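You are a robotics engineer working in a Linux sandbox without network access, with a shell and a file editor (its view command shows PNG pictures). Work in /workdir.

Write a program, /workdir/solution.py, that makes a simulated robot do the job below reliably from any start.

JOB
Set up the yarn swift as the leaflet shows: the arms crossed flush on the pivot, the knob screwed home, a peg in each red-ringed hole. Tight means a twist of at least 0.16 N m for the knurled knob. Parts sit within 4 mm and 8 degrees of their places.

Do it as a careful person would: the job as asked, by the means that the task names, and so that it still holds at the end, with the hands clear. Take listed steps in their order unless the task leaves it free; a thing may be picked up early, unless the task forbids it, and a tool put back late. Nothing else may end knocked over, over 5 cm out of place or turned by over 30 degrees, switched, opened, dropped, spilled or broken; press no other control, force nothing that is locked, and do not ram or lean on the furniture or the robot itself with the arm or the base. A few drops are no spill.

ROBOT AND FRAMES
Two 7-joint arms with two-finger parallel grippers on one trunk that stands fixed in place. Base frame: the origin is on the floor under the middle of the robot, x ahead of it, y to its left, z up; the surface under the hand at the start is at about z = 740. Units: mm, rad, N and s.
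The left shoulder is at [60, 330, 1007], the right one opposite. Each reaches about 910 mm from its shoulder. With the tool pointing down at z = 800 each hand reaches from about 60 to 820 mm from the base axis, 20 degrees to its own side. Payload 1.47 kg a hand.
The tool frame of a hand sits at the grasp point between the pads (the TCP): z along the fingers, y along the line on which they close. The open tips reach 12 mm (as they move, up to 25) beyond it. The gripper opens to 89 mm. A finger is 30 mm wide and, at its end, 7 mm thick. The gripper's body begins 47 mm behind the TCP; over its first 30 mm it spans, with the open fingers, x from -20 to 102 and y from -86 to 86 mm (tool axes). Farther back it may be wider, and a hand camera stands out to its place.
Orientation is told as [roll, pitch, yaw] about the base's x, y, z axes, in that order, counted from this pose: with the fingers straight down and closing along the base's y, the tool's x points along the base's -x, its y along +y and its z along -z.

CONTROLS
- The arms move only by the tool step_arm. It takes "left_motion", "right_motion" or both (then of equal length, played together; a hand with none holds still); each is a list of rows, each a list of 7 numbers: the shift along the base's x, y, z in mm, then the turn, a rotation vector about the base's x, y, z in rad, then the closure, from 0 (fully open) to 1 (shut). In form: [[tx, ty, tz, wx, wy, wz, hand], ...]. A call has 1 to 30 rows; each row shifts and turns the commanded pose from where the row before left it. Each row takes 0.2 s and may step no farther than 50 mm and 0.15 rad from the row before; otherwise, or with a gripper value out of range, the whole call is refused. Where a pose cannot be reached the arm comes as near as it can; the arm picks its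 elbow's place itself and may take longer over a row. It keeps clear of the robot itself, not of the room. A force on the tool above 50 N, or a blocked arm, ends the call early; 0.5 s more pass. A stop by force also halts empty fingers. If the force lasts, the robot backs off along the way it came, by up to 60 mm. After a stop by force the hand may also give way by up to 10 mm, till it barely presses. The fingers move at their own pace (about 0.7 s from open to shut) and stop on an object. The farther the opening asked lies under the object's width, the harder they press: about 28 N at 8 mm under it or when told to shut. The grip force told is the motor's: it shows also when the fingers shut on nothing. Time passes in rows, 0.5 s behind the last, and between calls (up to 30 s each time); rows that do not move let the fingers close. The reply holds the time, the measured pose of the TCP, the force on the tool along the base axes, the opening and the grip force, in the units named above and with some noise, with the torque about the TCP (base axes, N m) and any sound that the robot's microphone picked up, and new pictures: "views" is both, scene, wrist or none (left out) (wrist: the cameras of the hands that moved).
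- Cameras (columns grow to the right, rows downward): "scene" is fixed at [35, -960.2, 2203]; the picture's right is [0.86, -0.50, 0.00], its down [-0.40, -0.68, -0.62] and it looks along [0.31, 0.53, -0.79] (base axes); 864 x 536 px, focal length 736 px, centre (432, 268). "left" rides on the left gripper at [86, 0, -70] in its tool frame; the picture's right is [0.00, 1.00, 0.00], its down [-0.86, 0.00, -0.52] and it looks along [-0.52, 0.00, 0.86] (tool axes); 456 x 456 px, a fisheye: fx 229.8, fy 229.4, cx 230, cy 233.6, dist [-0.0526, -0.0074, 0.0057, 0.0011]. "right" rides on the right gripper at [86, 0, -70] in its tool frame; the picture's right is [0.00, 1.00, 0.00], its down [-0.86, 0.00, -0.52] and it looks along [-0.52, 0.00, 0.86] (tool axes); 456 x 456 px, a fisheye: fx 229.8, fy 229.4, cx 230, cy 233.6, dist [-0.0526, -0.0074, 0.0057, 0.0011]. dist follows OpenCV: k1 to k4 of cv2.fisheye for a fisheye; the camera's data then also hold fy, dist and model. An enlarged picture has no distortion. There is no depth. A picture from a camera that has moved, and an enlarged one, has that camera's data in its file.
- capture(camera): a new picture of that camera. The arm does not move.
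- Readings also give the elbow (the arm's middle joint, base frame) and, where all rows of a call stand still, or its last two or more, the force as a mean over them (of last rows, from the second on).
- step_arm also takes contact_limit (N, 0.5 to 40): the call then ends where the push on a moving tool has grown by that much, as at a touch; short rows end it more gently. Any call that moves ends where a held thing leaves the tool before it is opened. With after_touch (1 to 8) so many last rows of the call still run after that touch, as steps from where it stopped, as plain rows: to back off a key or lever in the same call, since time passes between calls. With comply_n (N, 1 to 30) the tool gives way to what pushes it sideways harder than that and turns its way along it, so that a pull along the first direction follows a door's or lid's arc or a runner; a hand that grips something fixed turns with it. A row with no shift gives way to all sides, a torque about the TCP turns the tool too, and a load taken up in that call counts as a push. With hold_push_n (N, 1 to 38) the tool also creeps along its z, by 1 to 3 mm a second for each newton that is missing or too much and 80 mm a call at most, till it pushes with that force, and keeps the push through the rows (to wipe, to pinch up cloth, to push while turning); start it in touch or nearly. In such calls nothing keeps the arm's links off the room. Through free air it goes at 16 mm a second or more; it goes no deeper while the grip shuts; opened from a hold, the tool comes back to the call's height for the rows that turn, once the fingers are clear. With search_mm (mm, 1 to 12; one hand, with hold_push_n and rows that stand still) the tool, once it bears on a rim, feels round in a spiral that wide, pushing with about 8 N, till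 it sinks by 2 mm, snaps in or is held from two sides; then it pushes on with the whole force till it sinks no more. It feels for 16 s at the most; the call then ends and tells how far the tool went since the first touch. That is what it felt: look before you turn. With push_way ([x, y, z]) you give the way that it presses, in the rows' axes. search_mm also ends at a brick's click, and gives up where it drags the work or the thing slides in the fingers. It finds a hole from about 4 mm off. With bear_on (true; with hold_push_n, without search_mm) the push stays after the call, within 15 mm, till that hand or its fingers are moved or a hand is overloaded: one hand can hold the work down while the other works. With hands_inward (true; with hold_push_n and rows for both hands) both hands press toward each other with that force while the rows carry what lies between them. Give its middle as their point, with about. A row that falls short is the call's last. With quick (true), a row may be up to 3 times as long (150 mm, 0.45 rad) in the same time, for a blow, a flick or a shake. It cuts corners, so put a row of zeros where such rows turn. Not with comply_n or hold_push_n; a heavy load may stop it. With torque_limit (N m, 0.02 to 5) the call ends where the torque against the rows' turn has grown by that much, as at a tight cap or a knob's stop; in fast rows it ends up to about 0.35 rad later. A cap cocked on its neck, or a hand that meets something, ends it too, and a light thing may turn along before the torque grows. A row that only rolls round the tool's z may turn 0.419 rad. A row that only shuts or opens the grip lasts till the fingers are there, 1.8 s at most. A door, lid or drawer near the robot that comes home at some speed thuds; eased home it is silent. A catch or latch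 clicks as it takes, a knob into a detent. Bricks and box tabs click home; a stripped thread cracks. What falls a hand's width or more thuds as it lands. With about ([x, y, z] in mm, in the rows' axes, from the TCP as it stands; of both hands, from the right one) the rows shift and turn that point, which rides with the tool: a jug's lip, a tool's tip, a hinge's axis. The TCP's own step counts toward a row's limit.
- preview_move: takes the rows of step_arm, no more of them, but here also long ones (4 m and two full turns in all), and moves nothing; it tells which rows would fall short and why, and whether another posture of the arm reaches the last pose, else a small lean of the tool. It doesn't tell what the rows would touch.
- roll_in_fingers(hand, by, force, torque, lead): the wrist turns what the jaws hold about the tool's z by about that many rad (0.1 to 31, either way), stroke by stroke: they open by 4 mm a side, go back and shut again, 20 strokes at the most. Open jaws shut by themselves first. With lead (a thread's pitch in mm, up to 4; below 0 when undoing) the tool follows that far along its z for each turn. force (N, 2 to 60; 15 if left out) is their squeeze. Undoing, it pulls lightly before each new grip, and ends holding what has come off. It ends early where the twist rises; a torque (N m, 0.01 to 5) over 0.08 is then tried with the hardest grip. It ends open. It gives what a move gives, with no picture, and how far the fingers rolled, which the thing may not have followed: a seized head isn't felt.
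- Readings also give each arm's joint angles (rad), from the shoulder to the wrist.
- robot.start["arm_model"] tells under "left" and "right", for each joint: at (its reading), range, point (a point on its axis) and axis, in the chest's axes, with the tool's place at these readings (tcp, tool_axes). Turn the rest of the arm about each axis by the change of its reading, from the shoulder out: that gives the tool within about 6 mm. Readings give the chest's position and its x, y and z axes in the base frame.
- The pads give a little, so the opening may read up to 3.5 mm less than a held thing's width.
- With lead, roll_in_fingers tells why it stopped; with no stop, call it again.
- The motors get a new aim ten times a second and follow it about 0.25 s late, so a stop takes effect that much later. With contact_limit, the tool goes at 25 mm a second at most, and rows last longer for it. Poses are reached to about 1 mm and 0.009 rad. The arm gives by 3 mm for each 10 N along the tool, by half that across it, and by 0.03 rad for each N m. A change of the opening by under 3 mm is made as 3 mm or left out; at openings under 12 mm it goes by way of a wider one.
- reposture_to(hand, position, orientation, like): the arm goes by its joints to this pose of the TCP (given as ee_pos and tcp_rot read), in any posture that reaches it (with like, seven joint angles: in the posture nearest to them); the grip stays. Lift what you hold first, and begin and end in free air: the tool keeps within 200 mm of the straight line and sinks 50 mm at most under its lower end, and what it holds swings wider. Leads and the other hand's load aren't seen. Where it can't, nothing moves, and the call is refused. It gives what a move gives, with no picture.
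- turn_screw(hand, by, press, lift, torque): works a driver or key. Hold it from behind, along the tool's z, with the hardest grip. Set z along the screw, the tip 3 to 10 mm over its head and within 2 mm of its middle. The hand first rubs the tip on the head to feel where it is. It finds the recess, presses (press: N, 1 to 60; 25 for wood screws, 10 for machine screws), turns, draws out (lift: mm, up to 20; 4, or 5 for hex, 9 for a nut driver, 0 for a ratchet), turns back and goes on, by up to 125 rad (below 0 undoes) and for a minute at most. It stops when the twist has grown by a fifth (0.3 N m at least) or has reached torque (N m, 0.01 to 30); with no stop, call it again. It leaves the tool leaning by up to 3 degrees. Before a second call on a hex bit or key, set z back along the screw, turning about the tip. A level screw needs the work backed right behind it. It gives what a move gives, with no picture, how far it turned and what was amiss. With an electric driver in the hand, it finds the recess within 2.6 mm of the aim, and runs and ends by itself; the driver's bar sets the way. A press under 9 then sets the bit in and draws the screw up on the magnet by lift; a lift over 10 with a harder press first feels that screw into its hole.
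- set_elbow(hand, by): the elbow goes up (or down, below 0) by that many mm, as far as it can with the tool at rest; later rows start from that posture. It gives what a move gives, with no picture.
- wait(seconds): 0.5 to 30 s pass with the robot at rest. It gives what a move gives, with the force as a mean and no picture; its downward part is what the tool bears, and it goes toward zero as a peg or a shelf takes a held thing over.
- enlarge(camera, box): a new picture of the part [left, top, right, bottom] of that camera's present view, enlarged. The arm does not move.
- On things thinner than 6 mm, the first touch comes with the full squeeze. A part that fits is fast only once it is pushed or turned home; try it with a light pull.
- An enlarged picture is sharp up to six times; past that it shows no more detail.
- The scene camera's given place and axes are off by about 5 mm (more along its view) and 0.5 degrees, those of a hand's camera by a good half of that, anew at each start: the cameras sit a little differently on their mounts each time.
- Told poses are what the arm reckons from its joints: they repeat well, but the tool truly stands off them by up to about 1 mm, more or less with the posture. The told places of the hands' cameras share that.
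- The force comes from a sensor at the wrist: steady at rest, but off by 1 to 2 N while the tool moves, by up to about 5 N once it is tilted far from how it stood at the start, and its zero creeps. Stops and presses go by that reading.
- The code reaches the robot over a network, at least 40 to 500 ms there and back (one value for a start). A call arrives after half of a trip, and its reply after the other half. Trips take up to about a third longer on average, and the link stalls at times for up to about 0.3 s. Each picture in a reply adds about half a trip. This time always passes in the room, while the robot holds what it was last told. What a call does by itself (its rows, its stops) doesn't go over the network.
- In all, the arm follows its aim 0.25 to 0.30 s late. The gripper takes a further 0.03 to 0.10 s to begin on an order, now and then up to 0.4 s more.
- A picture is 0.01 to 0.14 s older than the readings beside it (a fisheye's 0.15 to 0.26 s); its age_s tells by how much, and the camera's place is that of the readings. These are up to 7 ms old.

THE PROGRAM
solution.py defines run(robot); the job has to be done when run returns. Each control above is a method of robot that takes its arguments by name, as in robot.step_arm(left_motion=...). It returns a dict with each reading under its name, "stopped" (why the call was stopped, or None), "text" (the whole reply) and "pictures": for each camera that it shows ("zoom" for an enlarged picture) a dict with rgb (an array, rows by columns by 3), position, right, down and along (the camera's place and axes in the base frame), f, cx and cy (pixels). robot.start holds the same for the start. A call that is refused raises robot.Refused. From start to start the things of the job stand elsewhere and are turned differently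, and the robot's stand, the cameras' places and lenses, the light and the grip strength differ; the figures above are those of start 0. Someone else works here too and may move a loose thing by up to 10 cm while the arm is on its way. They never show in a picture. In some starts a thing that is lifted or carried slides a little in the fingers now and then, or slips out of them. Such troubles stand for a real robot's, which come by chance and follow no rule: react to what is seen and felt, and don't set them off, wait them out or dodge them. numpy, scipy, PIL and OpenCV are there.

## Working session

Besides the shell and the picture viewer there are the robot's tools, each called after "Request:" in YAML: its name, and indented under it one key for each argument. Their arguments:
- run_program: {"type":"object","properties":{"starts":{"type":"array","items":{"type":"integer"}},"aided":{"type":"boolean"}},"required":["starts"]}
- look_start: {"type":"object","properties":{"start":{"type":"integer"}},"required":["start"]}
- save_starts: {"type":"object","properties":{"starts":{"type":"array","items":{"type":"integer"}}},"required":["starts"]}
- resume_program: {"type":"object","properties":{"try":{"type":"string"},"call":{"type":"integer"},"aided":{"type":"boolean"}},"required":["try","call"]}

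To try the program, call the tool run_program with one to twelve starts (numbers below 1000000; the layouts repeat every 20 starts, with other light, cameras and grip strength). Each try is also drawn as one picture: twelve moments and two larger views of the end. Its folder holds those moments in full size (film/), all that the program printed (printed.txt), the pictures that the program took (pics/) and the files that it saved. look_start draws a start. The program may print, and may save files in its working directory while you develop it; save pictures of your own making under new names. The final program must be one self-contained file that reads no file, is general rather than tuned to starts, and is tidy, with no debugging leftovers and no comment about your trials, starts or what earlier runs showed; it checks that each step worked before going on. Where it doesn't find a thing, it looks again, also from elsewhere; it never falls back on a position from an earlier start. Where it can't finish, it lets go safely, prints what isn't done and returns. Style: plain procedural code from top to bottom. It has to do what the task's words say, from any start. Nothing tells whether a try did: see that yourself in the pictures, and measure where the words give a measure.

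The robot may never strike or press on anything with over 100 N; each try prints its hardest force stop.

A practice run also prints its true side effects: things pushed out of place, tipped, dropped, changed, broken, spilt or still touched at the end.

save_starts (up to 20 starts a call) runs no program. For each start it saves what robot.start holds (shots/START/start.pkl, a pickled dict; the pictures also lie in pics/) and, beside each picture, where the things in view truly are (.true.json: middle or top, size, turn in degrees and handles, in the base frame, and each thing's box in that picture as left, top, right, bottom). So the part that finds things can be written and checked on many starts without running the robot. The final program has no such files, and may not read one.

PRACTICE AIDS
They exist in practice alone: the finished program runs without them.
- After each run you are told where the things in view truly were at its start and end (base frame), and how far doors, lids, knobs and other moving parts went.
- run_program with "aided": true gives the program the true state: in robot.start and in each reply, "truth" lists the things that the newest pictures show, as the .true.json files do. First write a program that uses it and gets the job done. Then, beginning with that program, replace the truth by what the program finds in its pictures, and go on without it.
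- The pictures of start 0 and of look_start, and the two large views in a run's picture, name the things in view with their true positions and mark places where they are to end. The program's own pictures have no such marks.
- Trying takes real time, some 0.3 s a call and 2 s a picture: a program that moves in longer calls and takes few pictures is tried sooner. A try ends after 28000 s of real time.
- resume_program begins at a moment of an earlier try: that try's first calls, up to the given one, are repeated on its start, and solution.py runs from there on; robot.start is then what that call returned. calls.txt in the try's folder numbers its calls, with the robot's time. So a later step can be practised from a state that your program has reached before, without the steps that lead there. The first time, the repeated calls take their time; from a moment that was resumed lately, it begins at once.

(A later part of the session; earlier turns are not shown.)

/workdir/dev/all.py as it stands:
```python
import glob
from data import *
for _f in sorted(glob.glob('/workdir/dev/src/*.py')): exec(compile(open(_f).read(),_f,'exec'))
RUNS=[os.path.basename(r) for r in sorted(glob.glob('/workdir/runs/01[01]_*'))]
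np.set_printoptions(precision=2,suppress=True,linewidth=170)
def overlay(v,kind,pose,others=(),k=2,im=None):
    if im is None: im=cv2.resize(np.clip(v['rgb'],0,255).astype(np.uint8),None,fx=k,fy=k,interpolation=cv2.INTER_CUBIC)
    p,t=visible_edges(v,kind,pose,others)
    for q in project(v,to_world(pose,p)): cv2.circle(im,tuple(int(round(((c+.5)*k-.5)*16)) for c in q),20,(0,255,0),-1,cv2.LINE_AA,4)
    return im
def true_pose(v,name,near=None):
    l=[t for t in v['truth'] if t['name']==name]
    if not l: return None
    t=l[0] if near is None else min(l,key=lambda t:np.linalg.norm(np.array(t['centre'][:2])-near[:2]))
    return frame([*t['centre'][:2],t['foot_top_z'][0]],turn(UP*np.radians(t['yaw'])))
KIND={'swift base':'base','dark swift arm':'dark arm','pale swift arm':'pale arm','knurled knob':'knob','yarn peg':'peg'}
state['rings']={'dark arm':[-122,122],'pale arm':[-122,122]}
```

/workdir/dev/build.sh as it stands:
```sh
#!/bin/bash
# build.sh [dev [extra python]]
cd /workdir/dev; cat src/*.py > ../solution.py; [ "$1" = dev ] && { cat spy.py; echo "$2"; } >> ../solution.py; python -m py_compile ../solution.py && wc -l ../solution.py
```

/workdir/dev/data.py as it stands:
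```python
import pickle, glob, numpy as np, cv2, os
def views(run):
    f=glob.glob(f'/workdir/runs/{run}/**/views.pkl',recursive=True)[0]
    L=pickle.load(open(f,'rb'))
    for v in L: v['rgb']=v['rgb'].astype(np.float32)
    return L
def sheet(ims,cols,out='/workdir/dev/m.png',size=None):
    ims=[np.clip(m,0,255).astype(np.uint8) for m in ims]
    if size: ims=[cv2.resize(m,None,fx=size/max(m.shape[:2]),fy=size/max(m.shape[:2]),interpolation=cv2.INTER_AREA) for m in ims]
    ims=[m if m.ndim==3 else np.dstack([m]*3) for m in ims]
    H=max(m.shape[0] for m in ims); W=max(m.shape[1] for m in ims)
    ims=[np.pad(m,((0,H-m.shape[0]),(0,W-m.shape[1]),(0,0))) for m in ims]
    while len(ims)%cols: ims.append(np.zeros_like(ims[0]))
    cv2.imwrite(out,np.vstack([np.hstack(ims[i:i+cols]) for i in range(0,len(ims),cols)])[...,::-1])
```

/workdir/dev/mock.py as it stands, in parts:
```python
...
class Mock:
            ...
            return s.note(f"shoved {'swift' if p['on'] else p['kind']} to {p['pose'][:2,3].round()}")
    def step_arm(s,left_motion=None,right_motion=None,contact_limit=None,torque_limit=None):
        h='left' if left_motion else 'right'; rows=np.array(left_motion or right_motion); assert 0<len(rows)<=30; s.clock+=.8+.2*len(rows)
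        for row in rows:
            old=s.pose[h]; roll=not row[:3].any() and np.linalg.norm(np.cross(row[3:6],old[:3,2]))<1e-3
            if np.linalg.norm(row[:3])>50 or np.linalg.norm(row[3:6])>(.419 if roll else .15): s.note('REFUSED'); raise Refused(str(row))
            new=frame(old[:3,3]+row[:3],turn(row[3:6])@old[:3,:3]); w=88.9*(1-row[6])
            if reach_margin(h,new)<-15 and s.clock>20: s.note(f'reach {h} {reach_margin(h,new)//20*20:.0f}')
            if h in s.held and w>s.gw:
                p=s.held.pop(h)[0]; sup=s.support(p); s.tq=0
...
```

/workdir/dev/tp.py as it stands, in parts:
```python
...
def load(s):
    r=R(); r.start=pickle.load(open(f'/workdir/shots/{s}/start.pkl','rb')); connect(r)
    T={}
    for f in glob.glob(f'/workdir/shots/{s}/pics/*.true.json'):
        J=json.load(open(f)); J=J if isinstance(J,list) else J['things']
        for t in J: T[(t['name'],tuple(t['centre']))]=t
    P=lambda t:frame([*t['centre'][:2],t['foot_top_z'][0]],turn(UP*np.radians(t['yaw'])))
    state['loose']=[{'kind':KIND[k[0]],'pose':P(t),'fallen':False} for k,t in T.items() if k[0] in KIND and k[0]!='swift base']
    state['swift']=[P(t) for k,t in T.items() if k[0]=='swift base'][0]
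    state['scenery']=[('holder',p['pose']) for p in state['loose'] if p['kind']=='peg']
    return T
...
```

```bash
cd /workdir/dev && sed -i 's/contact_limit=None,torque_limit=None):/contact_limit=None,torque_limit=None,hold_push_n=None,push_way=None):/' mock.py && export OMP_NUM_THREADS=1 && (python mock.py none 0 20 > /tmp/a.txt & python mock.py shove 0 20 > /tmp/b.txt; wait); cat /tmp/a.txt /tmp/b.txt | cut -c1-300; ./build.sh dev
```

```text
........................................
1768 ../solution.py
```

Request:
run_program:
  starts: [52,58,59,41,43,44,46,49,51,53,55,57]

```text
start 52: the program ran to its end; ended at 480 s after 229 calls; force stops 0; side effects: none; picture: runs/027_start52/film.png
truly, at the start (base frame, mm): swift base middle [548.0, 367.0, 781.0], turned -159.0 degrees; dark swift arm middle [301.0, 635.0, 749.0], turned -144.0 degrees; pale swift arm middle [447.0, 550.0, 749.0], turned 39.0 degrees; yarn peg middle [614.0, 215.0, 800.0], turned -48.0 degrees; yarn peg middle [653.0, 250.0, 800.0], turned -48.0 degrees; yarn peg middle [691.0, 285.0, 800.0], turned -48.0 degrees; yarn peg middle [730.0, 319.0, 800.0], turned -48.0 degrees; knurled knob middle [630.0, 504.0, 751.0], turned 40.0 degrees; knob nut middle [120.0, 669.0, 752.0], turned -45.0 degrees; leaflet middle [758.0, 676.0, 873.0], turned -42.0 degrees
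truly, at the end (base frame, mm): swift base middle [548.0, 367.0, 781.0], turned -159.0 degrees; dark swift arm middle [549.0, 367.0, 799.0], turned -180.0 degrees; pale swift arm middle [549.0, 367.0, 799.0], turned 90.0 degrees; yarn peg middle [427.0, 367.0, 848.0], turned 12.0 degrees; yarn peg middle [549.0, 489.0, 848.0], turned -110.0 degrees; yarn peg middle [549.0, 245.0, 848.0], turned -79.0 degrees; yarn peg middle [671.0, 367.0, 848.0], turned 33.0 degrees; knurled knob middle [548.0, 367.0, 820.0], turned 23.0 degrees; knob nut middle [120.0, 669.0, 752.0], turned -45.0 degrees; knob nut middle [76.0, 713.0, 752.0], turned -45.0 degrees; basket hoop middle [203.0, 812.0, 747.0], turned 45.0 degrees
The yarn swift is set up.

start 58: the program ran to its end; ended at 590 s after 308 calls; force stops 0; side effects: none; picture: runs/027_start58/film.png
truly, at the start (base frame, mm): swift base middle [721.0, -114.0, 781.0], turned 9.0 degrees; dark swift arm middle [621.0, 134.0, 749.0], turned -179.0 degrees; pale swift arm middle [650.0, 245.0, 749.0], turned -165.0 degrees; yarn peg middle [491.0, -364.0, 800.0], turned -90.0 degrees; yarn peg middle [543.0, -363.0, 800.0], turned -90.0 degrees; yarn peg middle [595.0, -363.0, 800.0], turned -90.0 degrees; yarn peg middle [647.0, -363.0, 800.0], turned -90.0 degrees; knurled knob middle [496.0, -292.0, 751.0], turned -125.0 degrees; peg holder middle [569.0, -363.0, 750.0], turned -90.0 degrees; knob nut middle [508.0, 338.0, 752.0], turned -90.0 degrees
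truly, at the end (base frame, mm): swift base middle [722.0, -114.0, 781.0], turned 9.0 degrees; dark swift arm middle [722.0, -113.0, 799.0], turned -135.0 degrees; pale swift arm middle [722.0, -114.0, 799.0], turned 134.0 degrees; yarn peg middle [809.0, -28.0, 848.0], turned -105.0 degrees; yarn peg middle [807.0, -201.0, 848.0], turned -125.0 degrees; yarn peg middle [636.0, -199.0, 848.0], turned -139.0 degrees; yarn peg middle [637.0, -26.0, 848.0], turned -44.0 degrees; knurled knob middle [722.0, -114.0, 820.0], turned -42.0 degrees; felt carrot middle [513.0, 719.0, 798.0], turned -90.0 degrees; felt carrot middle [513.0, 775.0, 798.0], turned -90.0 degrees; basket handle middle [513.0, 560.0, 757.0], turned -90.0 degrees; carrot holder middle [513.0, 775.0, 750.0], turned -90.0 degrees
Trouble: the dark arm slipped out of the fingers.
The yarn swift is set up.

start 59: the program ran to its end; ended at 569 s after 291 calls; force stops 0; side effects: none; picture: runs/027_start59/film.png
truly, at the start (base frame, mm): swift base middle [714.0, -182.0, 781.0], turned 112.0 degrees; dark swift arm middle [633.0, 135.0, 749.0], turned 2.0 degrees; pale swift arm middle [650.0, 224.0, 749.0], turned -4.0 degrees; yarn peg middle [497.0, -355.0, 800.0], turned -93.0 degrees; yarn peg middle [549.0, -358.0, 800.0], turned -93.0 degrees; yarn peg middle [601.0, -360.0, 800.0], turned -93.0 degrees; yarn peg middle [653.0, -363.0, 800.0], turned -93.0 degrees; knurled knob middle [804.0, -333.0, 751.0], turned -118.0 degrees; peg holder middle [575.0, -359.0, 750.0], turned -93.0 degrees; knob nut middle [508.0, 338.0, 752.0], turned -90.0 degrees
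truly, at the end (base frame, mm): swift base middle [715.0, -182.0, 781.0], turned 111.0 degrees; dark swift arm middle [715.0, -182.0, 799.0], turned 49.0 degrees; pale swift arm middle [715.0, -182.0, 799.0], turned -40.0 degrees; yarn peg middle [794.0, -90.0, 848.0], turned -52.0 degrees; yarn peg middle [808.0, -260.0, 848.0], turned -51.0 degrees; yarn peg middle [635.0, -275.0, 848.0], turned 113.0 degrees; yarn peg middle [621.0, -104.0, 848.0], turned -96.0 degrees; knurled knob middle [715.0, -182.0, 820.0], turned -99.0 degrees; felt carrot middle [513.0, 719.0, 798.0], turned -90.0 degrees; felt carrot middle [513.0, 775.0, 798.0], turned -90.0 degrees; basket handle middle [513.0, 560.0, 757.0], turned -90.0 degrees; carrot holder middle [513.0, 775.0, 750.0], turned -90.0 degrees
Trouble: the dark arm slipped out of the fingers.
The yarn swift is set up.

start 41: the program ran to its end; ended at 608 s after 283 calls; force stops 0; side effects: none; picture: runs/027_start41/film.png
truly, at the start (base frame, mm): swift base middle [606.0, -17.0, 781.0], turned 157.0 degrees; dark swift arm middle [631.0, 196.0, 749.0], turned 0.0 degrees; pale swift arm middle [699.0, 297.0, 749.0], turned 6.0 degrees; yarn peg middle [471.0, -220.0, 800.0], turned -91.0 degrees; yarn peg middle [523.0, -221.0, 800.0], turned -91.0 degrees; yarn peg middle [575.0, -221.0, 800.0], turned -91.0 degrees; yarn peg middle [627.0, -222.0, 800.0], turned -91.0 degrees; knurled knob middle [711.0, -271.0, 751.0], turned 47.0 degrees; peg holder middle [549.0, -221.0, 750.0], turned -91.0 degrees; knob nut middle [508.0, 388.0, 752.0], turned -90.0 degrees; knob nut middle [508.0, 450.0, 752.0], turned -90.0 degrees; basket hoop middle [668.0, 430.0, 747.0], turned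 0.0 degrees
truly, at the end (base frame, mm): swift base middle [606.0, -18.0, 781.0], turned 157.0 degrees; dark swift arm middle [606.0, -17.0, 799.0], turned 37.0 degrees; pale swift arm middle [606.0, -17.0, 799.0], turned -52.0 degrees; yarn peg middle [703.0, 57.0, 848.0], turned -102.0 degrees; yarn peg middle [509.0, -91.0, 848.0], turned -164.0 degrees; yarn peg middle [681.0, -114.0, 848.0], turned -109.0 degrees; yarn peg middle [532.0, 80.0, 848.0], turned -86.0 degrees; knurled knob middle [606.0, -18.0, 820.0], turned 77.0 degrees; felt carrot middle [513.0, 769.0, 798.0], turned -90.0 degrees; basket handle middle [513.0, 610.0, 757.0], turned -90.0 degrees; felt carrot middle [513.0, 825.0, 798.0], turned -90.0 degrees; knob nut middle [508.0, 450.0, 752.0], turned -90.0 degrees
Trouble: the pale arm is not where it was seen.
The yarn swift is set up.

start 43: the program ran to its end; ended at 460 s after 257 calls; force stops 0; side effects: none; picture: runs/027_start43/film.png
truly, at the start (base frame, mm): swift base middle [337.0, 72.0, 781.0], turned 126.0 degrees; dark swift arm middle [471.0, 244.0, 749.0], turned -2.0 degrees; pale swift arm middle [473.0, 342.0, 749.0], turned -9.0 degrees; yarn peg middle [343.0, -200.0, 800.0], turned -79.0 degrees; yarn peg middle [394.0, -190.0, 800.0], turned -79.0 degrees; yarn peg middle [445.0, -180.0, 800.0], turned -79.0 degrees; yarn peg middle [497.0, -170.0, 800.0], turned -79.0 degrees; knurled knob middle [583.0, -85.0, 751.0], turned -77.0 degrees; knob nut middle [358.0, 438.0, 752.0], turned -90.0 degrees; basket hoop middle [518.0, 480.0, 747.0], turned 0.0 degrees; peg holder middle [420.0, -185.0, 750.0], turned -79.0 degrees; knob nut middle [358.0, 500.0, 752.0], turned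 -90.0 degrees; leaflet middle [747.0, -21.0, 873.0], turned -87.0 degrees
truly, at the end (base frame, mm): swift base middle [337.0, 71.0, 781.0], turned 126.0 degrees; dark swift arm middle [337.0, 72.0, 799.0], turned 41.0 degrees; pale swift arm middle [336.0, 72.0, 799.0], turned -49.0 degrees; yarn peg middle [416.0, -21.0, 848.0], turned -151.0 degrees; yarn peg middle [245.0, -8.0, 848.0], turned 47.0 degrees; yarn peg middle [429.0, 151.0, 848.0], turned -55.0 degrees; yarn peg middle [257.0, 164.0, 848.0], turned -128.0 degrees; knurled knob middle [337.0, 71.0, 820.0], turned -62.0 degrees; basket handle middle [363.0, 660.0, 757.0], turned -90.0 degrees; knob nut middle [358.0, 500.0, 752.0], turned -90.0 degrees; knob nut middle [358.0, 438.0, 752.0], turned -90.0 degrees; basket base middle [513.0, 685.0, 816.0], turned -90.0 degrees; basket hoop middle [518.0, 480.0, 747.0], turned 0.0 degrees
The yarn swift is set up.

start 44: the program ran to its end; ended at 579 s after 445 calls; force stops 0; side effects: none; picture: runs/027_start44/film.png
truly, at the start (base frame, mm): swift base middle [475.0, -150.0, 781.0], turned -53.0 degrees; dark swift arm middle [505.0, 112.0, 749.0], turned 4.0 degrees; pale swift arm middle [561.0, 213.0, 749.0], turned -4.0 degrees; yarn peg middle [316.0, -364.0, 800.0], turned -91.0 degrees; yarn peg middle [368.0, -364.0, 800.0], turned -91.0 degrees; yarn peg middle [420.0, -365.0, 800.0], turned -91.0 degrees; yarn peg middle [472.0, -365.0, 800.0], turned -91.0 degrees; knurled knob middle [562.0, -322.0, 751.0], turned 92.0 degrees; peg holder middle [394.0, -364.0, 750.0], turned -91.0 degrees; knob nut middle [358.0, 338.0, 752.0], turned -90.0 degrees
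truly, at the end (base frame, mm): swift base middle [475.0, -150.0, 781.0], turned -53.0 degrees; dark swift arm middle [505.0, 112.0, 749.0], turned 4.0 degrees; pale swift arm middle [561.0, 213.0, 749.0], turned -4.0 degrees; yarn peg middle [316.0, -364.0, 800.0], turned -91.0 degrees; yarn peg middle [368.0, -364.0, 800.0], turned -91.0 degrees; yarn peg middle [420.0, -365.0, 800.0], turned -91.0 degrees; yarn peg middle [472.0, -365.0, 800.0], turned -91.0 degrees; knurled knob middle [562.0, -322.0, 751.0], turned 92.0 degrees; felt carrot middle [363.0, 719.0, 798.0], turned -90.0 degrees; felt carrot middle [363.0, 775.0, 798.0], turned -90.0 degrees; basket handle middle [363.0, 560.0, 757.0], turned -90.0 degrees; carrot holder middle [363.0, 775.0, 750.0], turned -90.0 degrees; yellow picket middle [462.0, 774.0, 791.0], turned -90.0 degrees; knob nut middle [358.0, 400.0, 752.0], turned -90.0 degrees; basket base middle [513.0, 585.0, 816.0], turned -90.0 degrees; yellow picket middle [506.0, 774.0, 791.0], turned -90.0 degrees
Trouble: the base was not found.
Trouble: the base was not found.
Trouble: the base was not found.
Trouble: the base was not found.
Trouble: the base was not found.
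Trouble: the base was not found.
Giving up: still in trouble after 6 attempts.
Not done: 1 dark arm not in place, 1 pale arm not in place, 4 peg not in place, 1 knob not in place, the knob not tightened.

start 46: the program ran to its end; ended at 470 s after 247 calls; force stops 0; side effects: none; picture: runs/027_start46/film.png
truly, at the start (base frame, mm): swift base middle [596.0, 72.0, 781.0], turned 162.0 degrees; dark swift arm middle [655.0, 244.0, 749.0], turned -8.0 degrees; pale swift arm middle [740.0, 385.0, 749.0], turned 174.0 degrees; yarn peg middle [499.0, -137.0, 800.0], turned -81.0 degrees; yarn peg middle [550.0, -129.0, 800.0], turned -81.0 degrees; yarn peg middle [602.0, -121.0, 800.0], turned -81.0 degrees; yarn peg middle [653.0, -113.0, 800.0], turned -81.0 degrees; knurled knob middle [758.0, -197.0, 751.0], turned 5.0 degrees; peg holder middle [576.0, -125.0, 750.0], turned -81.0 degrees; knob nut middle [508.0, 488.0, 752.0], turned -90.0 degrees; knob nut middle [508.0, 550.0, 752.0], turned -90.0 degrees
truly, at the end (base frame, mm): swift base middle [596.0, 72.0, 781.0], turned 162.0 degrees; dark swift arm middle [595.0, 72.0, 799.0], turned 43.0 degrees; pale swift arm middle [595.0, 72.0, 799.0], turned 134.0 degrees; yarn peg middle [684.0, 156.0, 848.0], turned -126.0 degrees; yarn peg middle [510.0, 160.0, 848.0], turned 11.0 degrees; yarn peg middle [506.0, -12.0, 848.0], turned -126.0 degrees; yarn peg middle [680.0, -15.0, 848.0], turned -81.0 degrees; knurled knob middle [596.0, 72.0, 820.0], turned 28.0 degrees; knob nut middle [508.0, 550.0, 752.0], turned -90.0 degrees; basket handle middle [513.0, 710.0, 757.0], turned -90.0 degrees; knob nut middle [508.0, 488.0, 752.0], turned -90.0 degrees
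The yarn swift is set up.

start 49: the program ran to its end; ended at 518 s after 287 calls; force stops 0; side effects: none; picture: runs/027_start49/film.png
truly, at the start (base frame, mm): swift base middle [541.0, -70.0, 781.0], turned -153.0 degrees; dark swift arm middle [480.0, 116.0, 749.0], turned -5.0 degrees; pale swift arm middle [644.0, 290.0, 749.0], turned 1.0 degrees; yarn peg middle [429.0, -281.0, 800.0], turned -81.0 degrees; yarn peg middle [480.0, -273.0, 800.0], turned -81.0 degrees; yarn peg middle [532.0, -265.0, 800.0], turned -81.0 degrees; yarn peg middle [583.0, -258.0, 800.0], turned -81.0 degrees; knurled knob middle [348.0, -174.0, 751.0], turned 86.0 degrees; peg holder middle [506.0, -269.0, 750.0], turned -81.0 degrees; knob nut middle [358.0, 388.0, 752.0], turned -90.0 degrees; basket hoop middle [518.0, 430.0, 747.0], turned 0.0 degrees; knob nut middle [358.0, 450.0, 752.0], turned -90.0 degrees
truly, at the end (base frame, mm): swift base middle [541.0, -70.0, 781.0], turned -153.0 degrees; dark swift arm middle [542.0, -70.0, 799.0], turned 41.0 degrees; pale swift arm middle [541.0, -70.0, 799.0], turned -48.0 degrees; yarn peg middle [450.0, -150.0, 848.0], turned 96.0 degrees; yarn peg middle [622.0, -161.0, 848.0], turned -132.0 degrees; yarn peg middle [461.0, 21.0, 848.0], turned 11.0 degrees; yarn peg middle [633.0, 10.0, 848.0], turned -105.0 degrees; knurled knob middle [541.0, -70.0, 820.0], turned 112.0 degrees; felt carrot middle [363.0, 769.0, 798.0], turned -90.0 degrees; basket handle middle [363.0, 610.0, 757.0], turned -90.0 degrees; felt carrot middle [363.0, 825.0, 798.0], turned -90.0 degrees; knob nut middle [358.0, 450.0, 752.0], turned -90.0 degrees; carrot holder middle [363.0, 825.0, 750.0],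 turned -90.0 degrees; knob nut middle [358.0, 388.0, 752.0], turned -90.0 degrees; yellow picket middle [462.0, 824.0, 791.0], turned -90.0 degrees; basket base middle [513.0, 635.0, 816.0], turned -90.0 degrees
Trouble: the peg does not sit right.
The yarn swift is set up.

start 51: the program ran to its end; ended at 634 s after 335 calls; force stops 0; side effects: none; picture: runs/027_start51/film.png
truly, at the start (base frame, mm): swift base middle [578.0, 55.0, 781.0], turned 64.0 degrees; dark swift arm middle [514.0, 208.0, 749.0], turned -4.0 degrees; pale swift arm middle [670.0, 379.0, 749.0], turned 162.0 degrees; yarn peg middle [483.0, -97.0, 800.0], turned -90.0 degrees; yarn peg middle [535.0, -97.0, 800.0], turned -90.0 degrees; yarn peg middle [587.0, -97.0, 800.0], turned -90.0 degrees; yarn peg middle [639.0, -97.0, 800.0], turned -90.0 degrees; knurled knob middle [656.0, -171.0, 751.0], turned -16.0 degrees; peg holder middle [561.0, -97.0, 750.0], turned -90.0 degrees; knob nut middle [408.0, 488.0, 752.0], turned -90.0 degrees; knob nut middle [408.0, 550.0, 752.0], turned -90.0 degrees
truly, at the end (base frame, mm): swift base middle [578.0, 55.0, 781.0], turned 64.0 degrees; dark swift arm middle [578.0, 55.0, 799.0], turned 38.0 degrees; pale swift arm middle [578.0, 55.0, 799.0], turned 128.0 degrees; yarn peg middle [483.0, -97.0, 800.0], turned -90.0 degrees; yarn peg middle [535.0, -97.0, 800.0], turned -90.0 degrees; yarn peg middle [587.0, -97.0, 800.0], turned -90.0 degrees; yarn peg middle [639.0, -97.0, 800.0], turned -90.0 degrees; knurled knob middle [578.0, 55.0, 820.0], turned 106.0 degrees; knob nut middle [408.0, 550.0, 752.0], turned -90.0 degrees; basket handle middle [413.0, 710.0, 757.0], turned -90.0 degrees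; knob nut middle [408.0, 488.0, 752.0], turned -90.0 degrees; felt carrot middle [413.0, 869.0, 798.0], turned -90.0 degrees; felt carrot middle [413.0, 925.0, 798.0], turned -90.0 degrees
Trouble: the red rings could not be made out.
Trouble: the red rings could not be made out.
Trouble: the red rings could not be made out.
Trouble: the red rings could not be made out.
Trouble: the red rings could not be made out.
Trouble: the red rings could not be made out.
Giving up: still in trouble after 6 attempts.
Not done: 4 peg not in place.

start 53: the program ran to its end; ended at 531 s after 246 calls; force stops 0; side effects: none; picture: runs/027_start53/film.png
truly, at the start (base frame, mm): swift base middle [546.0, 6.0, 781.0], turned 177.0 degrees; dark swift arm middle [553.0, 141.0, 749.0], turned 0.0 degrees; pale swift arm middle [617.0, 266.0, 749.0], turned -4.0 degrees; yarn peg middle [391.0, -311.0, 800.0], turned -92.0 degrees; yarn peg middle [443.0, -312.0, 800.0], turned -92.0 degrees; yarn peg middle [495.0, -314.0, 800.0], turned -92.0 degrees; yarn peg middle [547.0, -315.0, 800.0], turned -92.0 degrees; knurled knob middle [418.0, -200.0, 751.0], turned -41.0 degrees; peg holder middle [469.0, -313.0, 750.0], turned -92.0 degrees
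truly, at the end (base frame, mm): swift base middle [546.0, 6.0, 781.0], turned 177.0 degrees; dark swift arm middle [547.0, 6.0, 799.0], turned 32.0 degrees; pale swift arm middle [547.0, 6.0, 799.0], turned -59.0 degrees; yarn peg middle [650.0, 70.0, 848.0], turned -118.0 degrees; yarn peg middle [443.0, -58.0, 848.0], turned 44.0 degrees; yarn peg middle [610.0, -98.0, 848.0], turned -47.0 degrees; yarn peg middle [483.0, 110.0, 848.0], turned -45.0 degrees; knurled knob middle [546.0, 6.0, 820.0], turned -45.0 degrees; felt carrot middle [413.0, 769.0, 798.0], turned -90.0 degrees; basket handle middle [413.0, 610.0, 757.0], turned -90.0 degrees; knob nut middle [408.0, 450.0, 752.0], turned -90.0 degrees; carrot holder middle [413.0, 825.0, 750.0], turned -90.0 degrees; knob nut middle [408.0, 388.0, 752.0], turned -90.0 degrees; basket base middle [563.0, 635.0, 816.0], turned -90.0 degrees
The yarn swift is set up.

start 55: the program ran to its end; ended at 799 s after 373 calls; force stops 0; side effects: none; picture: runs/027_start55/film.png
truly, at the start (base frame, mm): swift base middle [555.0, -22.0, 781.0], turned -169.0 degrees; dark swift arm middle [614.0, 136.0, 749.0], turned -4.0 degrees; pale swift arm middle [787.0, 261.0, 749.0], turned -14.0 degrees; yarn peg middle [513.0, -313.0, 800.0], turned -82.0 degrees; yarn peg middle [564.0, -306.0, 800.0], turned -82.0 degrees; yarn peg middle [616.0, -298.0, 800.0], turned -82.0 degrees; yarn peg middle [667.0, -291.0, 800.0], turned -82.0 degrees; knurled knob middle [729.0, -134.0, 751.0], turned -63.0 degrees; peg holder middle [590.0, -302.0, 750.0], turned -82.0 degrees; knob nut middle [508.0, 388.0, 752.0], turned -90.0 degrees
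truly, at the end (base frame, mm): swift base middle [555.0, -22.0, 781.0], turned -169.0 degrees; dark swift arm middle [555.0, -22.0, 799.0], turned 30.0 degrees; pale swift arm middle [555.0, -22.0, 799.0], turned -60.0 degrees; yarn peg middle [513.0, -313.0, 800.0], turned -82.0 degrees; yarn peg middle [564.0, -306.0, 800.0], turned -82.0 degrees; yarn peg middle [616.0, -298.0, 800.0], turned -82.0 degrees; yarn peg middle [667.0, -291.0, 800.0], turned -82.0 degrees; knurled knob middle [555.0, -22.0, 820.0], turned -39.0 degrees; felt carrot middle [513.0, 769.0, 798.0], turned -90.0 degrees; basket handle middle [513.0, 610.0, 757.0], turned -90.0 degrees; felt carrot middle [513.0, 825.0, 798.0], turned -90.0 degrees; knob nut middle [508.0, 450.0, 752.0], turned -90.0 degrees
Trouble: the dark arm slipped out of the fingers.
Trouble: the red rings could not be made out.
Trouble: the red rings could not be made out.
Trouble: the red rings could not be made out.
Trouble: the red rings could not be made out.
Trouble: the red rings could not be made out.
Trouble: the red rings could not be made out.
Giving up: still in trouble after 6 attempts.
Not done: 4 peg not in place.

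start 57: the program ran to its end; ended at 486 s after 252 calls; force stops 0; side effects: none; picture: runs/027_start57/film.png
truly, at the start (base frame, mm): swift base middle [461.0, -203.0, 781.0], turned -89.0 degrees; dark swift arm middle [474.0, 60.0, 749.0], turned -1.0 degrees; pale swift arm middle [485.0, 178.0, 749.0], turned 179.0 degrees; yarn peg middle [353.0, -340.0, 800.0], turned -87.0 degrees; yarn peg middle [405.0, -337.0, 800.0], turned -87.0 degrees; yarn peg middle [457.0, -335.0, 800.0], turned -87.0 degrees; yarn peg middle [509.0, -332.0, 800.0], turned -87.0 degrees; knurled knob middle [590.0, -151.0, 751.0], turned -12.0 degrees; peg holder middle [431.0, -336.0, 750.0], turned -87.0 degrees; leaflet middle [802.0, -41.0, 873.0], turned -85.0 degrees; knob nut middle [358.0, 288.0, 752.0], turned -90.0 degrees
truly, at the end (base frame, mm): swift base middle [460.0, -203.0, 781.0], turned -89.0 degrees; dark swift arm middle [461.0, -204.0, 799.0], turned -55.0 degrees; pale swift arm middle [461.0, -203.0, 799.0], turned -144.0 degrees; yarn peg middle [363.0, -275.0, 848.0], turned -139.0 degrees; yarn peg middle [532.0, -303.0, 848.0], turned -49.0 degrees; yarn peg middle [390.0, -104.0, 848.0], turned -60.0 degrees; yarn peg middle [559.0, -131.0, 848.0], turned -110.0 degrees; knurled knob middle [460.0, -203.0, 820.0], turned 66.0 degrees; felt carrot middle [363.0, 669.0, 798.0], turned -90.0 degrees; felt carrot middle [363.0, 725.0, 798.0], turned -90.0 degrees; basket handle middle [363.0, 510.0, 757.0], turned -90.0 degrees; carrot holder middle [363.0, 725.0, 750.0], turned -90.0 degrees; yellow picket middle [462.0, 724.0, 791.0], turned -90.0 degrees; yellow picket middle [506.0, 724.0, 791.0], turned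 -90.0 degrees; basket base middle [513.0, 535.0, 816.0], turned -90.0 degrees; knob nut middle [358.0, 350.0, 752.0], turned -90.0 degrees
The yarn swift is set up.
```

```bash
cd /workdir
grep find runs/027_start44/log.txt | head -6; grep -B3 "TROUBLE in ring" runs/027_start51/log.txt | head -5;  grep -B3 "TROUBLE in ring" runs/027_start55/log.txt | head -5; cd dev; cat > z.py <<'E'
from all import *
import pickle,re
ims=[]
for r,idx in (('44',(6,7,8)),('51',None),('55',None)):
    G=pickle.load(open(f'/workdir/runs/027_start{r}/log.pkl','rb'))
    if idx is None:
        k=[i for i,l in enumerate(G['lines']) if 'TROUBLE in ring' in l][0]
        n=int(re.search(r'views to (\d+)',G['lines'][k-1])[1]); idx=(n-2,n-1,n+1)
    ims+=[G['finds'][i]['rgb'] for i in idx]
sheet(ims,3,size=520)
E
python z.py
```

```text
37s  find base 0 views to 10 [(0.44, 374, 772)]
66s  find base 0 views to 20 [(0.47, 476, -146)]
94s  find base 0 views to 30 [(0.43, 371, 772)]
94s  find base 0 views to 30 [(0.05, -30, 3)]
129s  find base 0 views to 42 [(0.43, 374, 772)]
160s  find base 0 views to 52 [(0.45, 377, 772)]
344s  fit 24 knob  0.73 d [0.0, 0.01, 0.02] [0.05, -0.07, 0.0] at [577.81, 54.74, 809.52]
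344s sits knob True
351s  find cross 0 views to 12 [(0.8, 580, 57)]
351s TROUBLE in ring_seats the red rings could not be made out [577.7, 53.9, 1009.3]
--
471s  fit 114 knob  0.71 d [0.01, -0.01, 0.02] [-0.03, -0.01, -0.0] at [554.58, -21.74, 809.06]
471s sits knob True
480s  find cross 0 views to 24 [(0.84, 559, -21)]
480s TROUBLE in ring_seats the red rings could not be made out [552.0, -22.0, 1011.0]
--
```

View /workdir/dev/m.png

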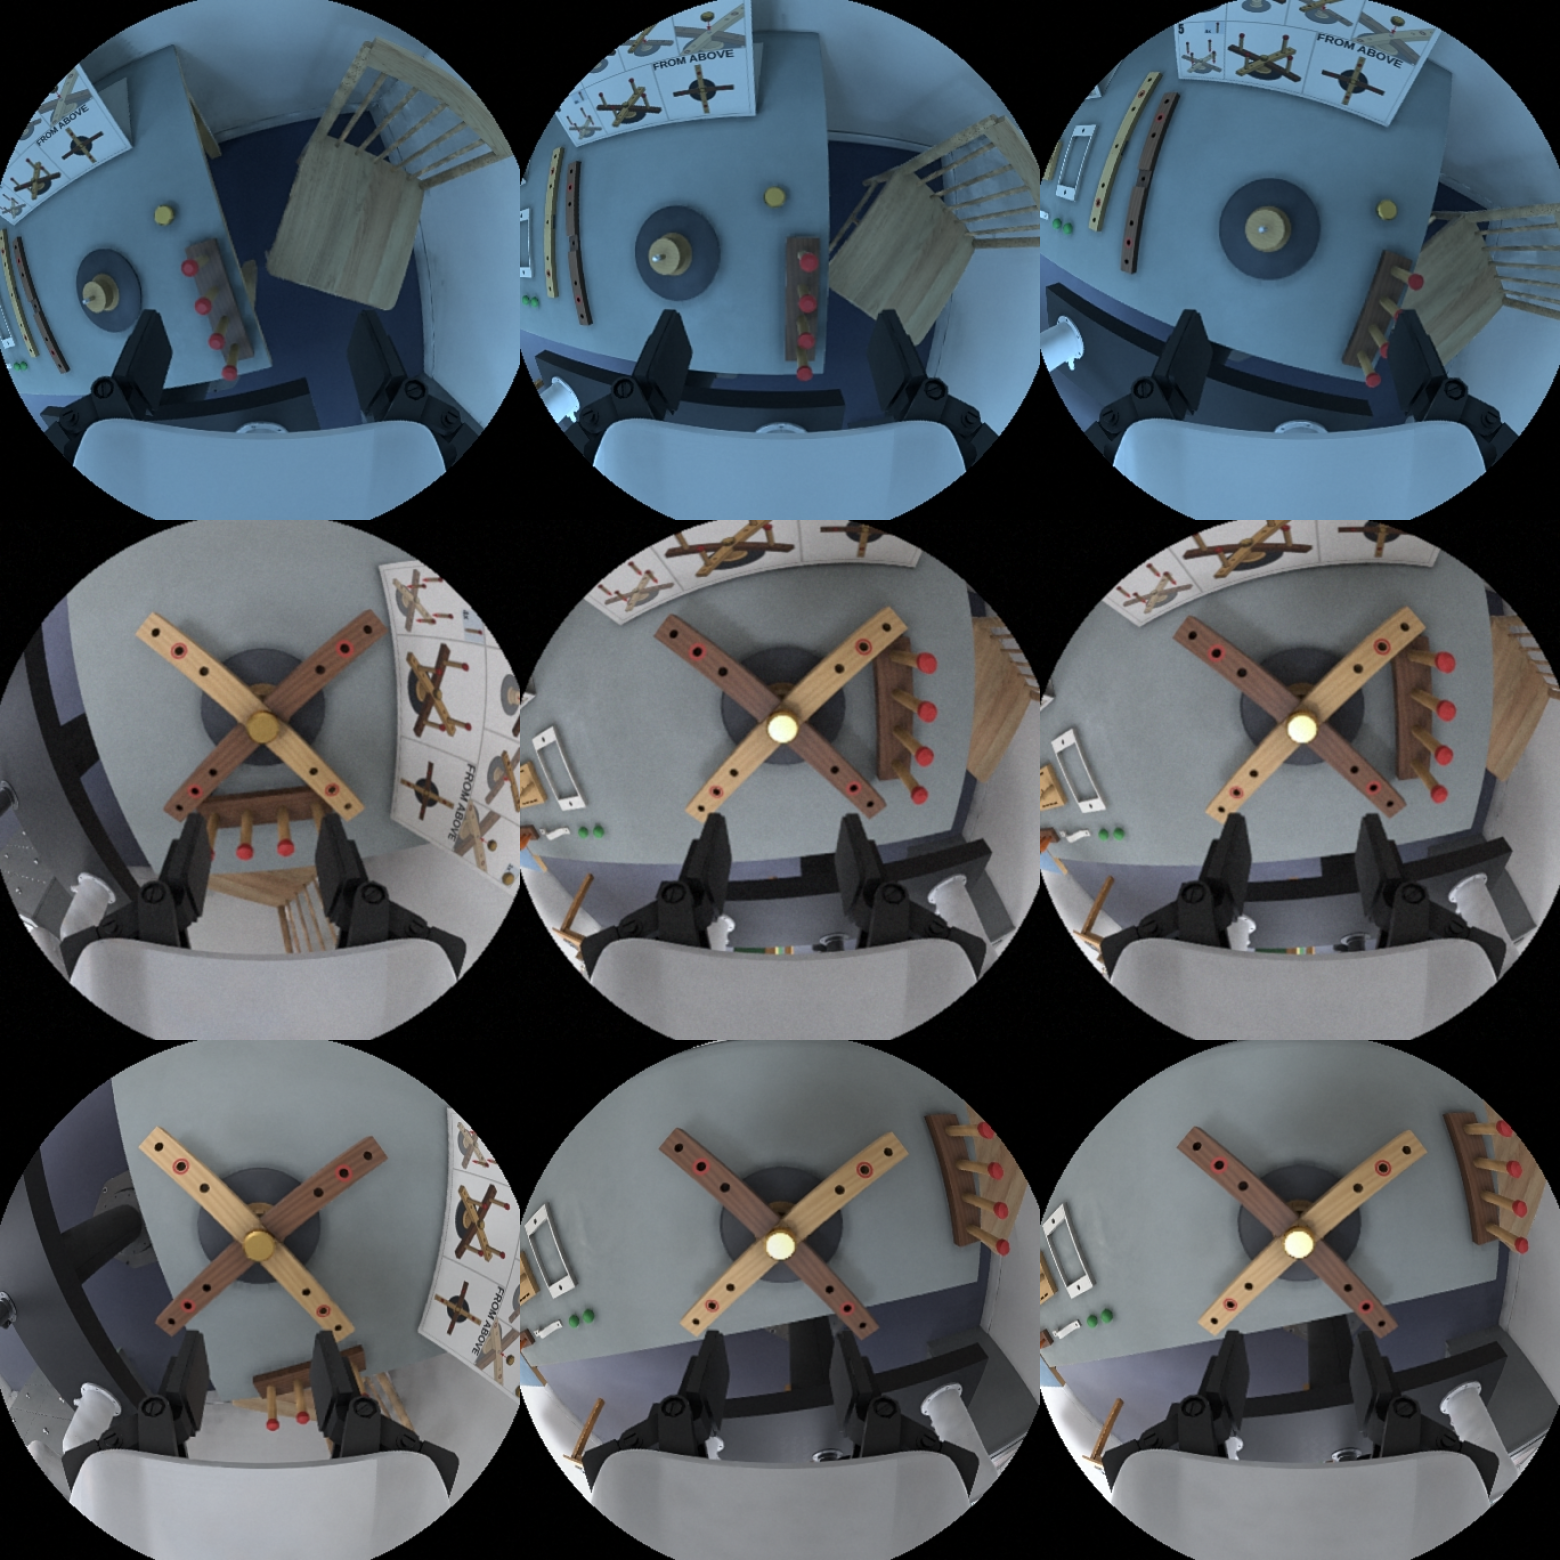

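Request:
save_starts:
  starts: [1000,1001,1002,1003,1004,1005,1006,1007,1008,1009,1010,1011,1012,1013,1014,1015,1016,1017,1018,1019]

```text
shots/1000: start.pkl, pics/000_scene.true.json, pics/000_right.true.json, pics/000_left.true.json
shots/1001: start.pkl, pics/000_scene.true.json, pics/000_right.true.json, pics/000_left.true.json
shots/1002: start.pkl, pics/000_scene.true.json, pics/000_right.true.json, pics/000_left.true.json
shots/1003: start.pkl, pics/000_scene.true.json, pics/000_right.true.json, pics/000_left.true.json
shots/1004: start.pkl, pics/000_scene.true.json, pics/000_right.true.json, pics/000_left.true.json
shots/1005: start.pkl, pics/000_scene.true.json, pics/000_right.true.json, pics/000_left.true.json
shots/1006: start.pkl, pics/000_scene.true.json, pics/000_right.true.json, pics/000_left.true.json
shots/1007: start.pkl, pics/000_scene.true.json, pics/000_right.true.json, pics/000_left.true.json
shots/1008: start.pkl, pics/000_scene.true.json, pics/000_right.true.json, pics/000_left.true.json
shots/1009: start.pkl, pics/000_scene.true.json, pics/000_right.true.json, pics/000_left.true.json
shots/1010: start.pkl, pics/000_scene.true.json, pics/000_right.true.json, pics/000_left.true.json
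shots/1011: start.pkl, pics/000_scene.true.json, pics/000_right.true.json, pics/000_left.true.json
shots/1012: start.pkl, pics/000_scene.true.json, pics/000_right.true.json, pics/000_left.true.json
shots/1013: start.pkl, pics/000_scene.true.json, pics/000_right.true.json, pics/000_left.true.json
shots/1014: start.pkl, pics/000_scene.true.json, pics/000_right.true.json, pics/000_left.true.json
shots/1015: start.pkl, pics/000_scene.true.json, pics/000_right.true.json, pics/000_left.true.json
shots/1016: start.pkl, pics/000_scene.true.json, pics/000_right.true.json, pics/000_left.true.json
shots/1017: start.pkl, pics/000_scene.true.json, pics/000_right.true.json, pics/000_left.true.json
shots/1018: start.pkl, pics/000_scene.true.json, pics/000_right.true.json, pics/000_left.true.json
shots/1019: start.pkl, pics/000_scene.true.json, pics/000_right.true.json, pics/000_left.true.json
```

Request:
save_starts:
  starts: [1020,1021,1022,1023,1024,1025,1026,1027,1028,1029,1030,1031,1032,1033,1034,1035,1036,1037,1038,1039]

```text
shots/1020: start.pkl, pics/000_scene.true.json, pics/000_right.true.json, pics/000_left.true.json
shots/1021: start.pkl, pics/000_scene.true.json, pics/000_right.true.json, pics/000_left.true.json
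shots/1022: start.pkl, pics/000_scene.true.json, pics/000_right.true.json, pics/000_left.true.json
shots/1023: start.pkl, pics/000_scene.true.json, pics/000_right.true.json, pics/000_left.true.json
shots/1024: start.pkl, pics/000_scene.true.json, pics/000_right.true.json, pics/000_left.true.json
shots/1025: start.pkl, pics/000_scene.true.json, pics/000_right.true.json, pics/000_left.true.json
shots/1026: start.pkl, pics/000_scene.true.json, pics/000_right.true.json, pics/000_left.true.json
shots/1027: start.pkl, pics/000_scene.true.json, pics/000_right.true.json, pics/000_left.true.json
shots/1028: start.pkl, pics/000_scene.true.json, pics/000_right.true.json, pics/000_left.true.json
shots/1029: start.pkl, pics/000_scene.true.json, pics/000_right.true.json, pics/000_left.true.json
shots/1030: start.pkl, pics/000_scene.true.json, pics/000_right.true.json, pics/000_left.true.json
shots/1031: start.pkl, pics/000_scene.true.json, pics/000_right.true.json, pics/000_left.true.json
shots/1032: start.pkl, pics/000_scene.true.json, pics/000_right.true.json, pics/000_left.true.json
shots/1033: start.pkl, pics/000_scene.true.json, pics/000_right.true.json, pics/000_left.true.json
shots/1034: start.pkl, pics/000_scene.true.json, pics/000_right.true.json, pics/000_left.true.json
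shots/1035: start.pkl, pics/000_scene.true.json, pics/000_right.true.json, pics/000_left.true.json
shots/1036: start.pkl, pics/000_scene.true.json, pics/000_right.true.json, pics/000_left.true.json
shots/1037: start.pkl, pics/000_scene.true.json, pics/000_right.true.json, pics/000_left.true.json
shots/1038: start.pkl, pics/000_scene.true.json, pics/000_right.true.json, pics/000_left.true.json
shots/1039: start.pkl, pics/000_scene.true.json, pics/000_right.true.json, pics/000_left.true.json
```

Request:
save_starts:
  starts: [1040,1041,1042,1043,1044,1045,1046,1047,1048,1049,1050,1051,1052,1053,1054,1055,1056,1057,1058,1059]

```text
shots/1040: start.pkl, pics/000_scene.true.json, pics/000_right.true.json, pics/000_left.true.json
shots/1041: start.pkl, pics/000_scene.true.json, pics/000_right.true.json, pics/000_left.true.json
shots/1042: start.pkl, pics/000_scene.true.json, pics/000_right.true.json, pics/000_left.true.json
shots/1043: start.pkl, pics/000_scene.true.json, pics/000_right.true.json, pics/000_left.true.json
shots/1044: start.pkl, pics/000_scene.true.json, pics/000_right.true.json, pics/000_left.true.json
shots/1045: start.pkl, pics/000_scene.true.json, pics/000_right.true.json, pics/000_left.true.json
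shots/1046: start.pkl, pics/000_scene.true.json, pics/000_right.true.json, pics/000_left.true.json
shots/1047: start.pkl, pics/000_scene.true.json, pics/000_right.true.json, pics/000_left.true.json
shots/1048: start.pkl, pics/000_scene.true.json, pics/000_right.true.json, pics/000_left.true.json
shots/1049: start.pkl, pics/000_scene.true.json, pics/000_right.true.json, pics/000_left.true.json
shots/1050: start.pkl, pics/000_scene.true.json, pics/000_right.true.json, pics/000_left.true.json
shots/1051: start.pkl, pics/000_scene.true.json, pics/000_right.true.json, pics/000_left.true.json
shots/1052: start.pkl, pics/000_scene.true.json, pics/000_right.true.json, pics/000_left.true.json
shots/1053: start.pkl, pics/000_scene.true.json, pics/000_right.true.json, pics/000_left.true.json
shots/1054: start.pkl, pics/000_scene.true.json, pics/000_right.true.json, pics/000_left.true.json
shots/1055: start.pkl, pics/000_scene.true.json, pics/000_right.true.json, pics/000_left.true.json
shots/1056: start.pkl, pics/000_scene.true.json, pics/000_right.true.json, pics/000_left.true.json
shots/1057: start.pkl, pics/000_scene.true.json, pics/000_right.true.json, pics/000_left.true.json
shots/1058: start.pkl, pics/000_scene.true.json, pics/000_right.true.json, pics/000_left.true.json
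shots/1059: start.pkl, pics/000_scene.true.json, pics/000_right.true.json, pics/000_left.true.json
```

Request:
save_starts:
  starts: [1060,1061,1062,1063,1064,1065,1066,1067,1068,1069,1070,1071,1072,1073,1074,1075,1076,1077,1078,1079]

```text
shots/1060: start.pkl, pics/000_scene.true.json, pics/000_right.true.json, pics/000_left.true.json
shots/1061: start.pkl, pics/000_scene.true.json, pics/000_right.true.json, pics/000_left.true.json
shots/1062: start.pkl, pics/000_scene.true.json, pics/000_right.true.json, pics/000_left.true.json
shots/1063: start.pkl, pics/000_scene.true.json, pics/000_right.true.json, pics/000_left.true.json
shots/1064: start.pkl, pics/000_scene.true.json, pics/000_right.true.json, pics/000_left.true.json
shots/1065: start.pkl, pics/000_scene.true.json, pics/000_right.true.json, pics/000_left.true.json
shots/1066: start.pkl, pics/000_scene.true.json, pics/000_right.true.json, pics/000_left.true.json
shots/1067: start.pkl, pics/000_scene.true.json, pics/000_right.true.json, pics/000_left.true.json
shots/1068: start.pkl, pics/000_scene.true.json, pics/000_right.true.json, pics/000_left.true.json
shots/1069: start.pkl, pics/000_scene.true.json, pics/000_right.true.json, pics/000_left.true.json
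shots/1070: start.pkl, pics/000_scene.true.json, pics/000_right.true.json, pics/000_left.true.json
shots/1071: start.pkl, pics/000_scene.true.json, pics/000_right.true.json, pics/000_left.true.json
shots/1072: start.pkl, pics/000_scene.true.json, pics/000_right.true.json, pics/000_left.true.json
shots/1073: start.pkl, pics/000_scene.true.json, pics/000_right.true.json, pics/000_left.true.json
shots/1074: start.pkl, pics/000_scene.true.json, pics/000_right.true.json, pics/000_left.true.json
shots/1075: start.pkl, pics/000_scene.true.json, pics/000_right.true.json, pics/000_left.true.json
shots/1076: start.pkl, pics/000_scene.true.json, pics/000_right.true.json, pics/000_left.true.json
shots/1077: start.pkl, pics/000_scene.true.json, pics/000_right.true.json, pics/000_left.true.json
shots/1078: start.pkl, pics/000_scene.true.json, pics/000_right.true.json, pics/000_left.true.json
shots/1079: start.pkl, pics/000_scene.true.json, pics/000_right.true.json, pics/000_left.true.json
```

Request:
save_starts:
  starts: [1080,1081,1082,1083,1084,1085,1086,1087,1088,1089,1090,1091,1092,1093,1094,1095,1096,1097,1098,1099]

```text
shots/1080: start.pkl, pics/000_scene.true.json, pics/000_right.true.json, pics/000_left.true.json
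shots/1081: start.pkl, pics/000_scene.true.json, pics/000_right.true.json, pics/000_left.true.json
shots/1082: start.pkl, pics/000_scene.true.json, pics/000_right.true.json, pics/000_left.true.json
shots/1083: start.pkl, pics/000_scene.true.json, pics/000_right.true.json, pics/000_left.true.json
shots/1084: start.pkl, pics/000_scene.true.json, pics/000_right.true.json, pics/000_left.true.json
shots/1085: start.pkl, pics/000_scene.true.json, pics/000_right.true.json, pics/000_left.true.json
shots/1086: start.pkl, pics/000_scene.true.json, pics/000_right.true.json, pics/000_left.true.json
shots/1087: start.pkl, pics/000_scene.true.json, pics/000_right.true.json, pics/000_left.true.json
shots/1088: start.pkl, pics/000_scene.true.json, pics/000_right.true.json, pics/000_left.true.json
shots/1089: start.pkl, pics/000_scene.true.json, pics/000_right.true.json, pics/000_left.true.json
shots/1090: start.pkl, pics/000_scene.true.json, pics/000_right.true.json, pics/000_left.true.json
shots/1091: start.pkl, pics/000_scene.true.json, pics/000_right.true.json, pics/000_left.true.json
shots/1092: start.pkl, pics/000_scene.true.json, pics/000_right.true.json, pics/000_left.true.json
shots/1093: start.pkl, pics/000_scene.true.json, pics/000_right.true.json, pics/000_left.true.json
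shots/1094: start.pkl, pics/000_scene.true.json, pics/000_right.true.json, pics/000_left.true.json
shots/1095: start.pkl, pics/000_scene.true.json, pics/000_right.true.json, pics/000_left.true.json
shots/1096: start.pkl, pics/000_scene.true.json, pics/000_right.true.json, pics/000_left.true.json
shots/1097: start.pkl, pics/000_scene.true.json, pics/000_right.true.json, pics/000_left.true.json
shots/1098: start.pkl, pics/000_scene.true.json, pics/000_right.true.json, pics/000_left.true.json
shots/1099: start.pkl, pics/000_scene.true.json, pics/000_right.true.json, pics/000_left.true.json
```

```bash
cd /workdir/dev && cat > z.py <<'E'
from all import *
import pickle
ims=[]
for s in range(1000,1100):
    P=pickle.load(open(f'/workdir/shots/{s}/start.pkl','rb'))['pictures']
    im=cv2.resize(np.asarray(P['left']['rgb']),(160,160),interpolation=cv2.INTER_AREA).copy(); cv2.putText(im,str(s%100),(2,14),0,0.5,(255,255,0),1); ims.append(im)
cv2.imwrite('m.png',np.vstack([np.hstack(ims[i:i+10]) for i in range(0,100,10)])[...,::-1])
E
python z.py
```

```text
(no output)
```

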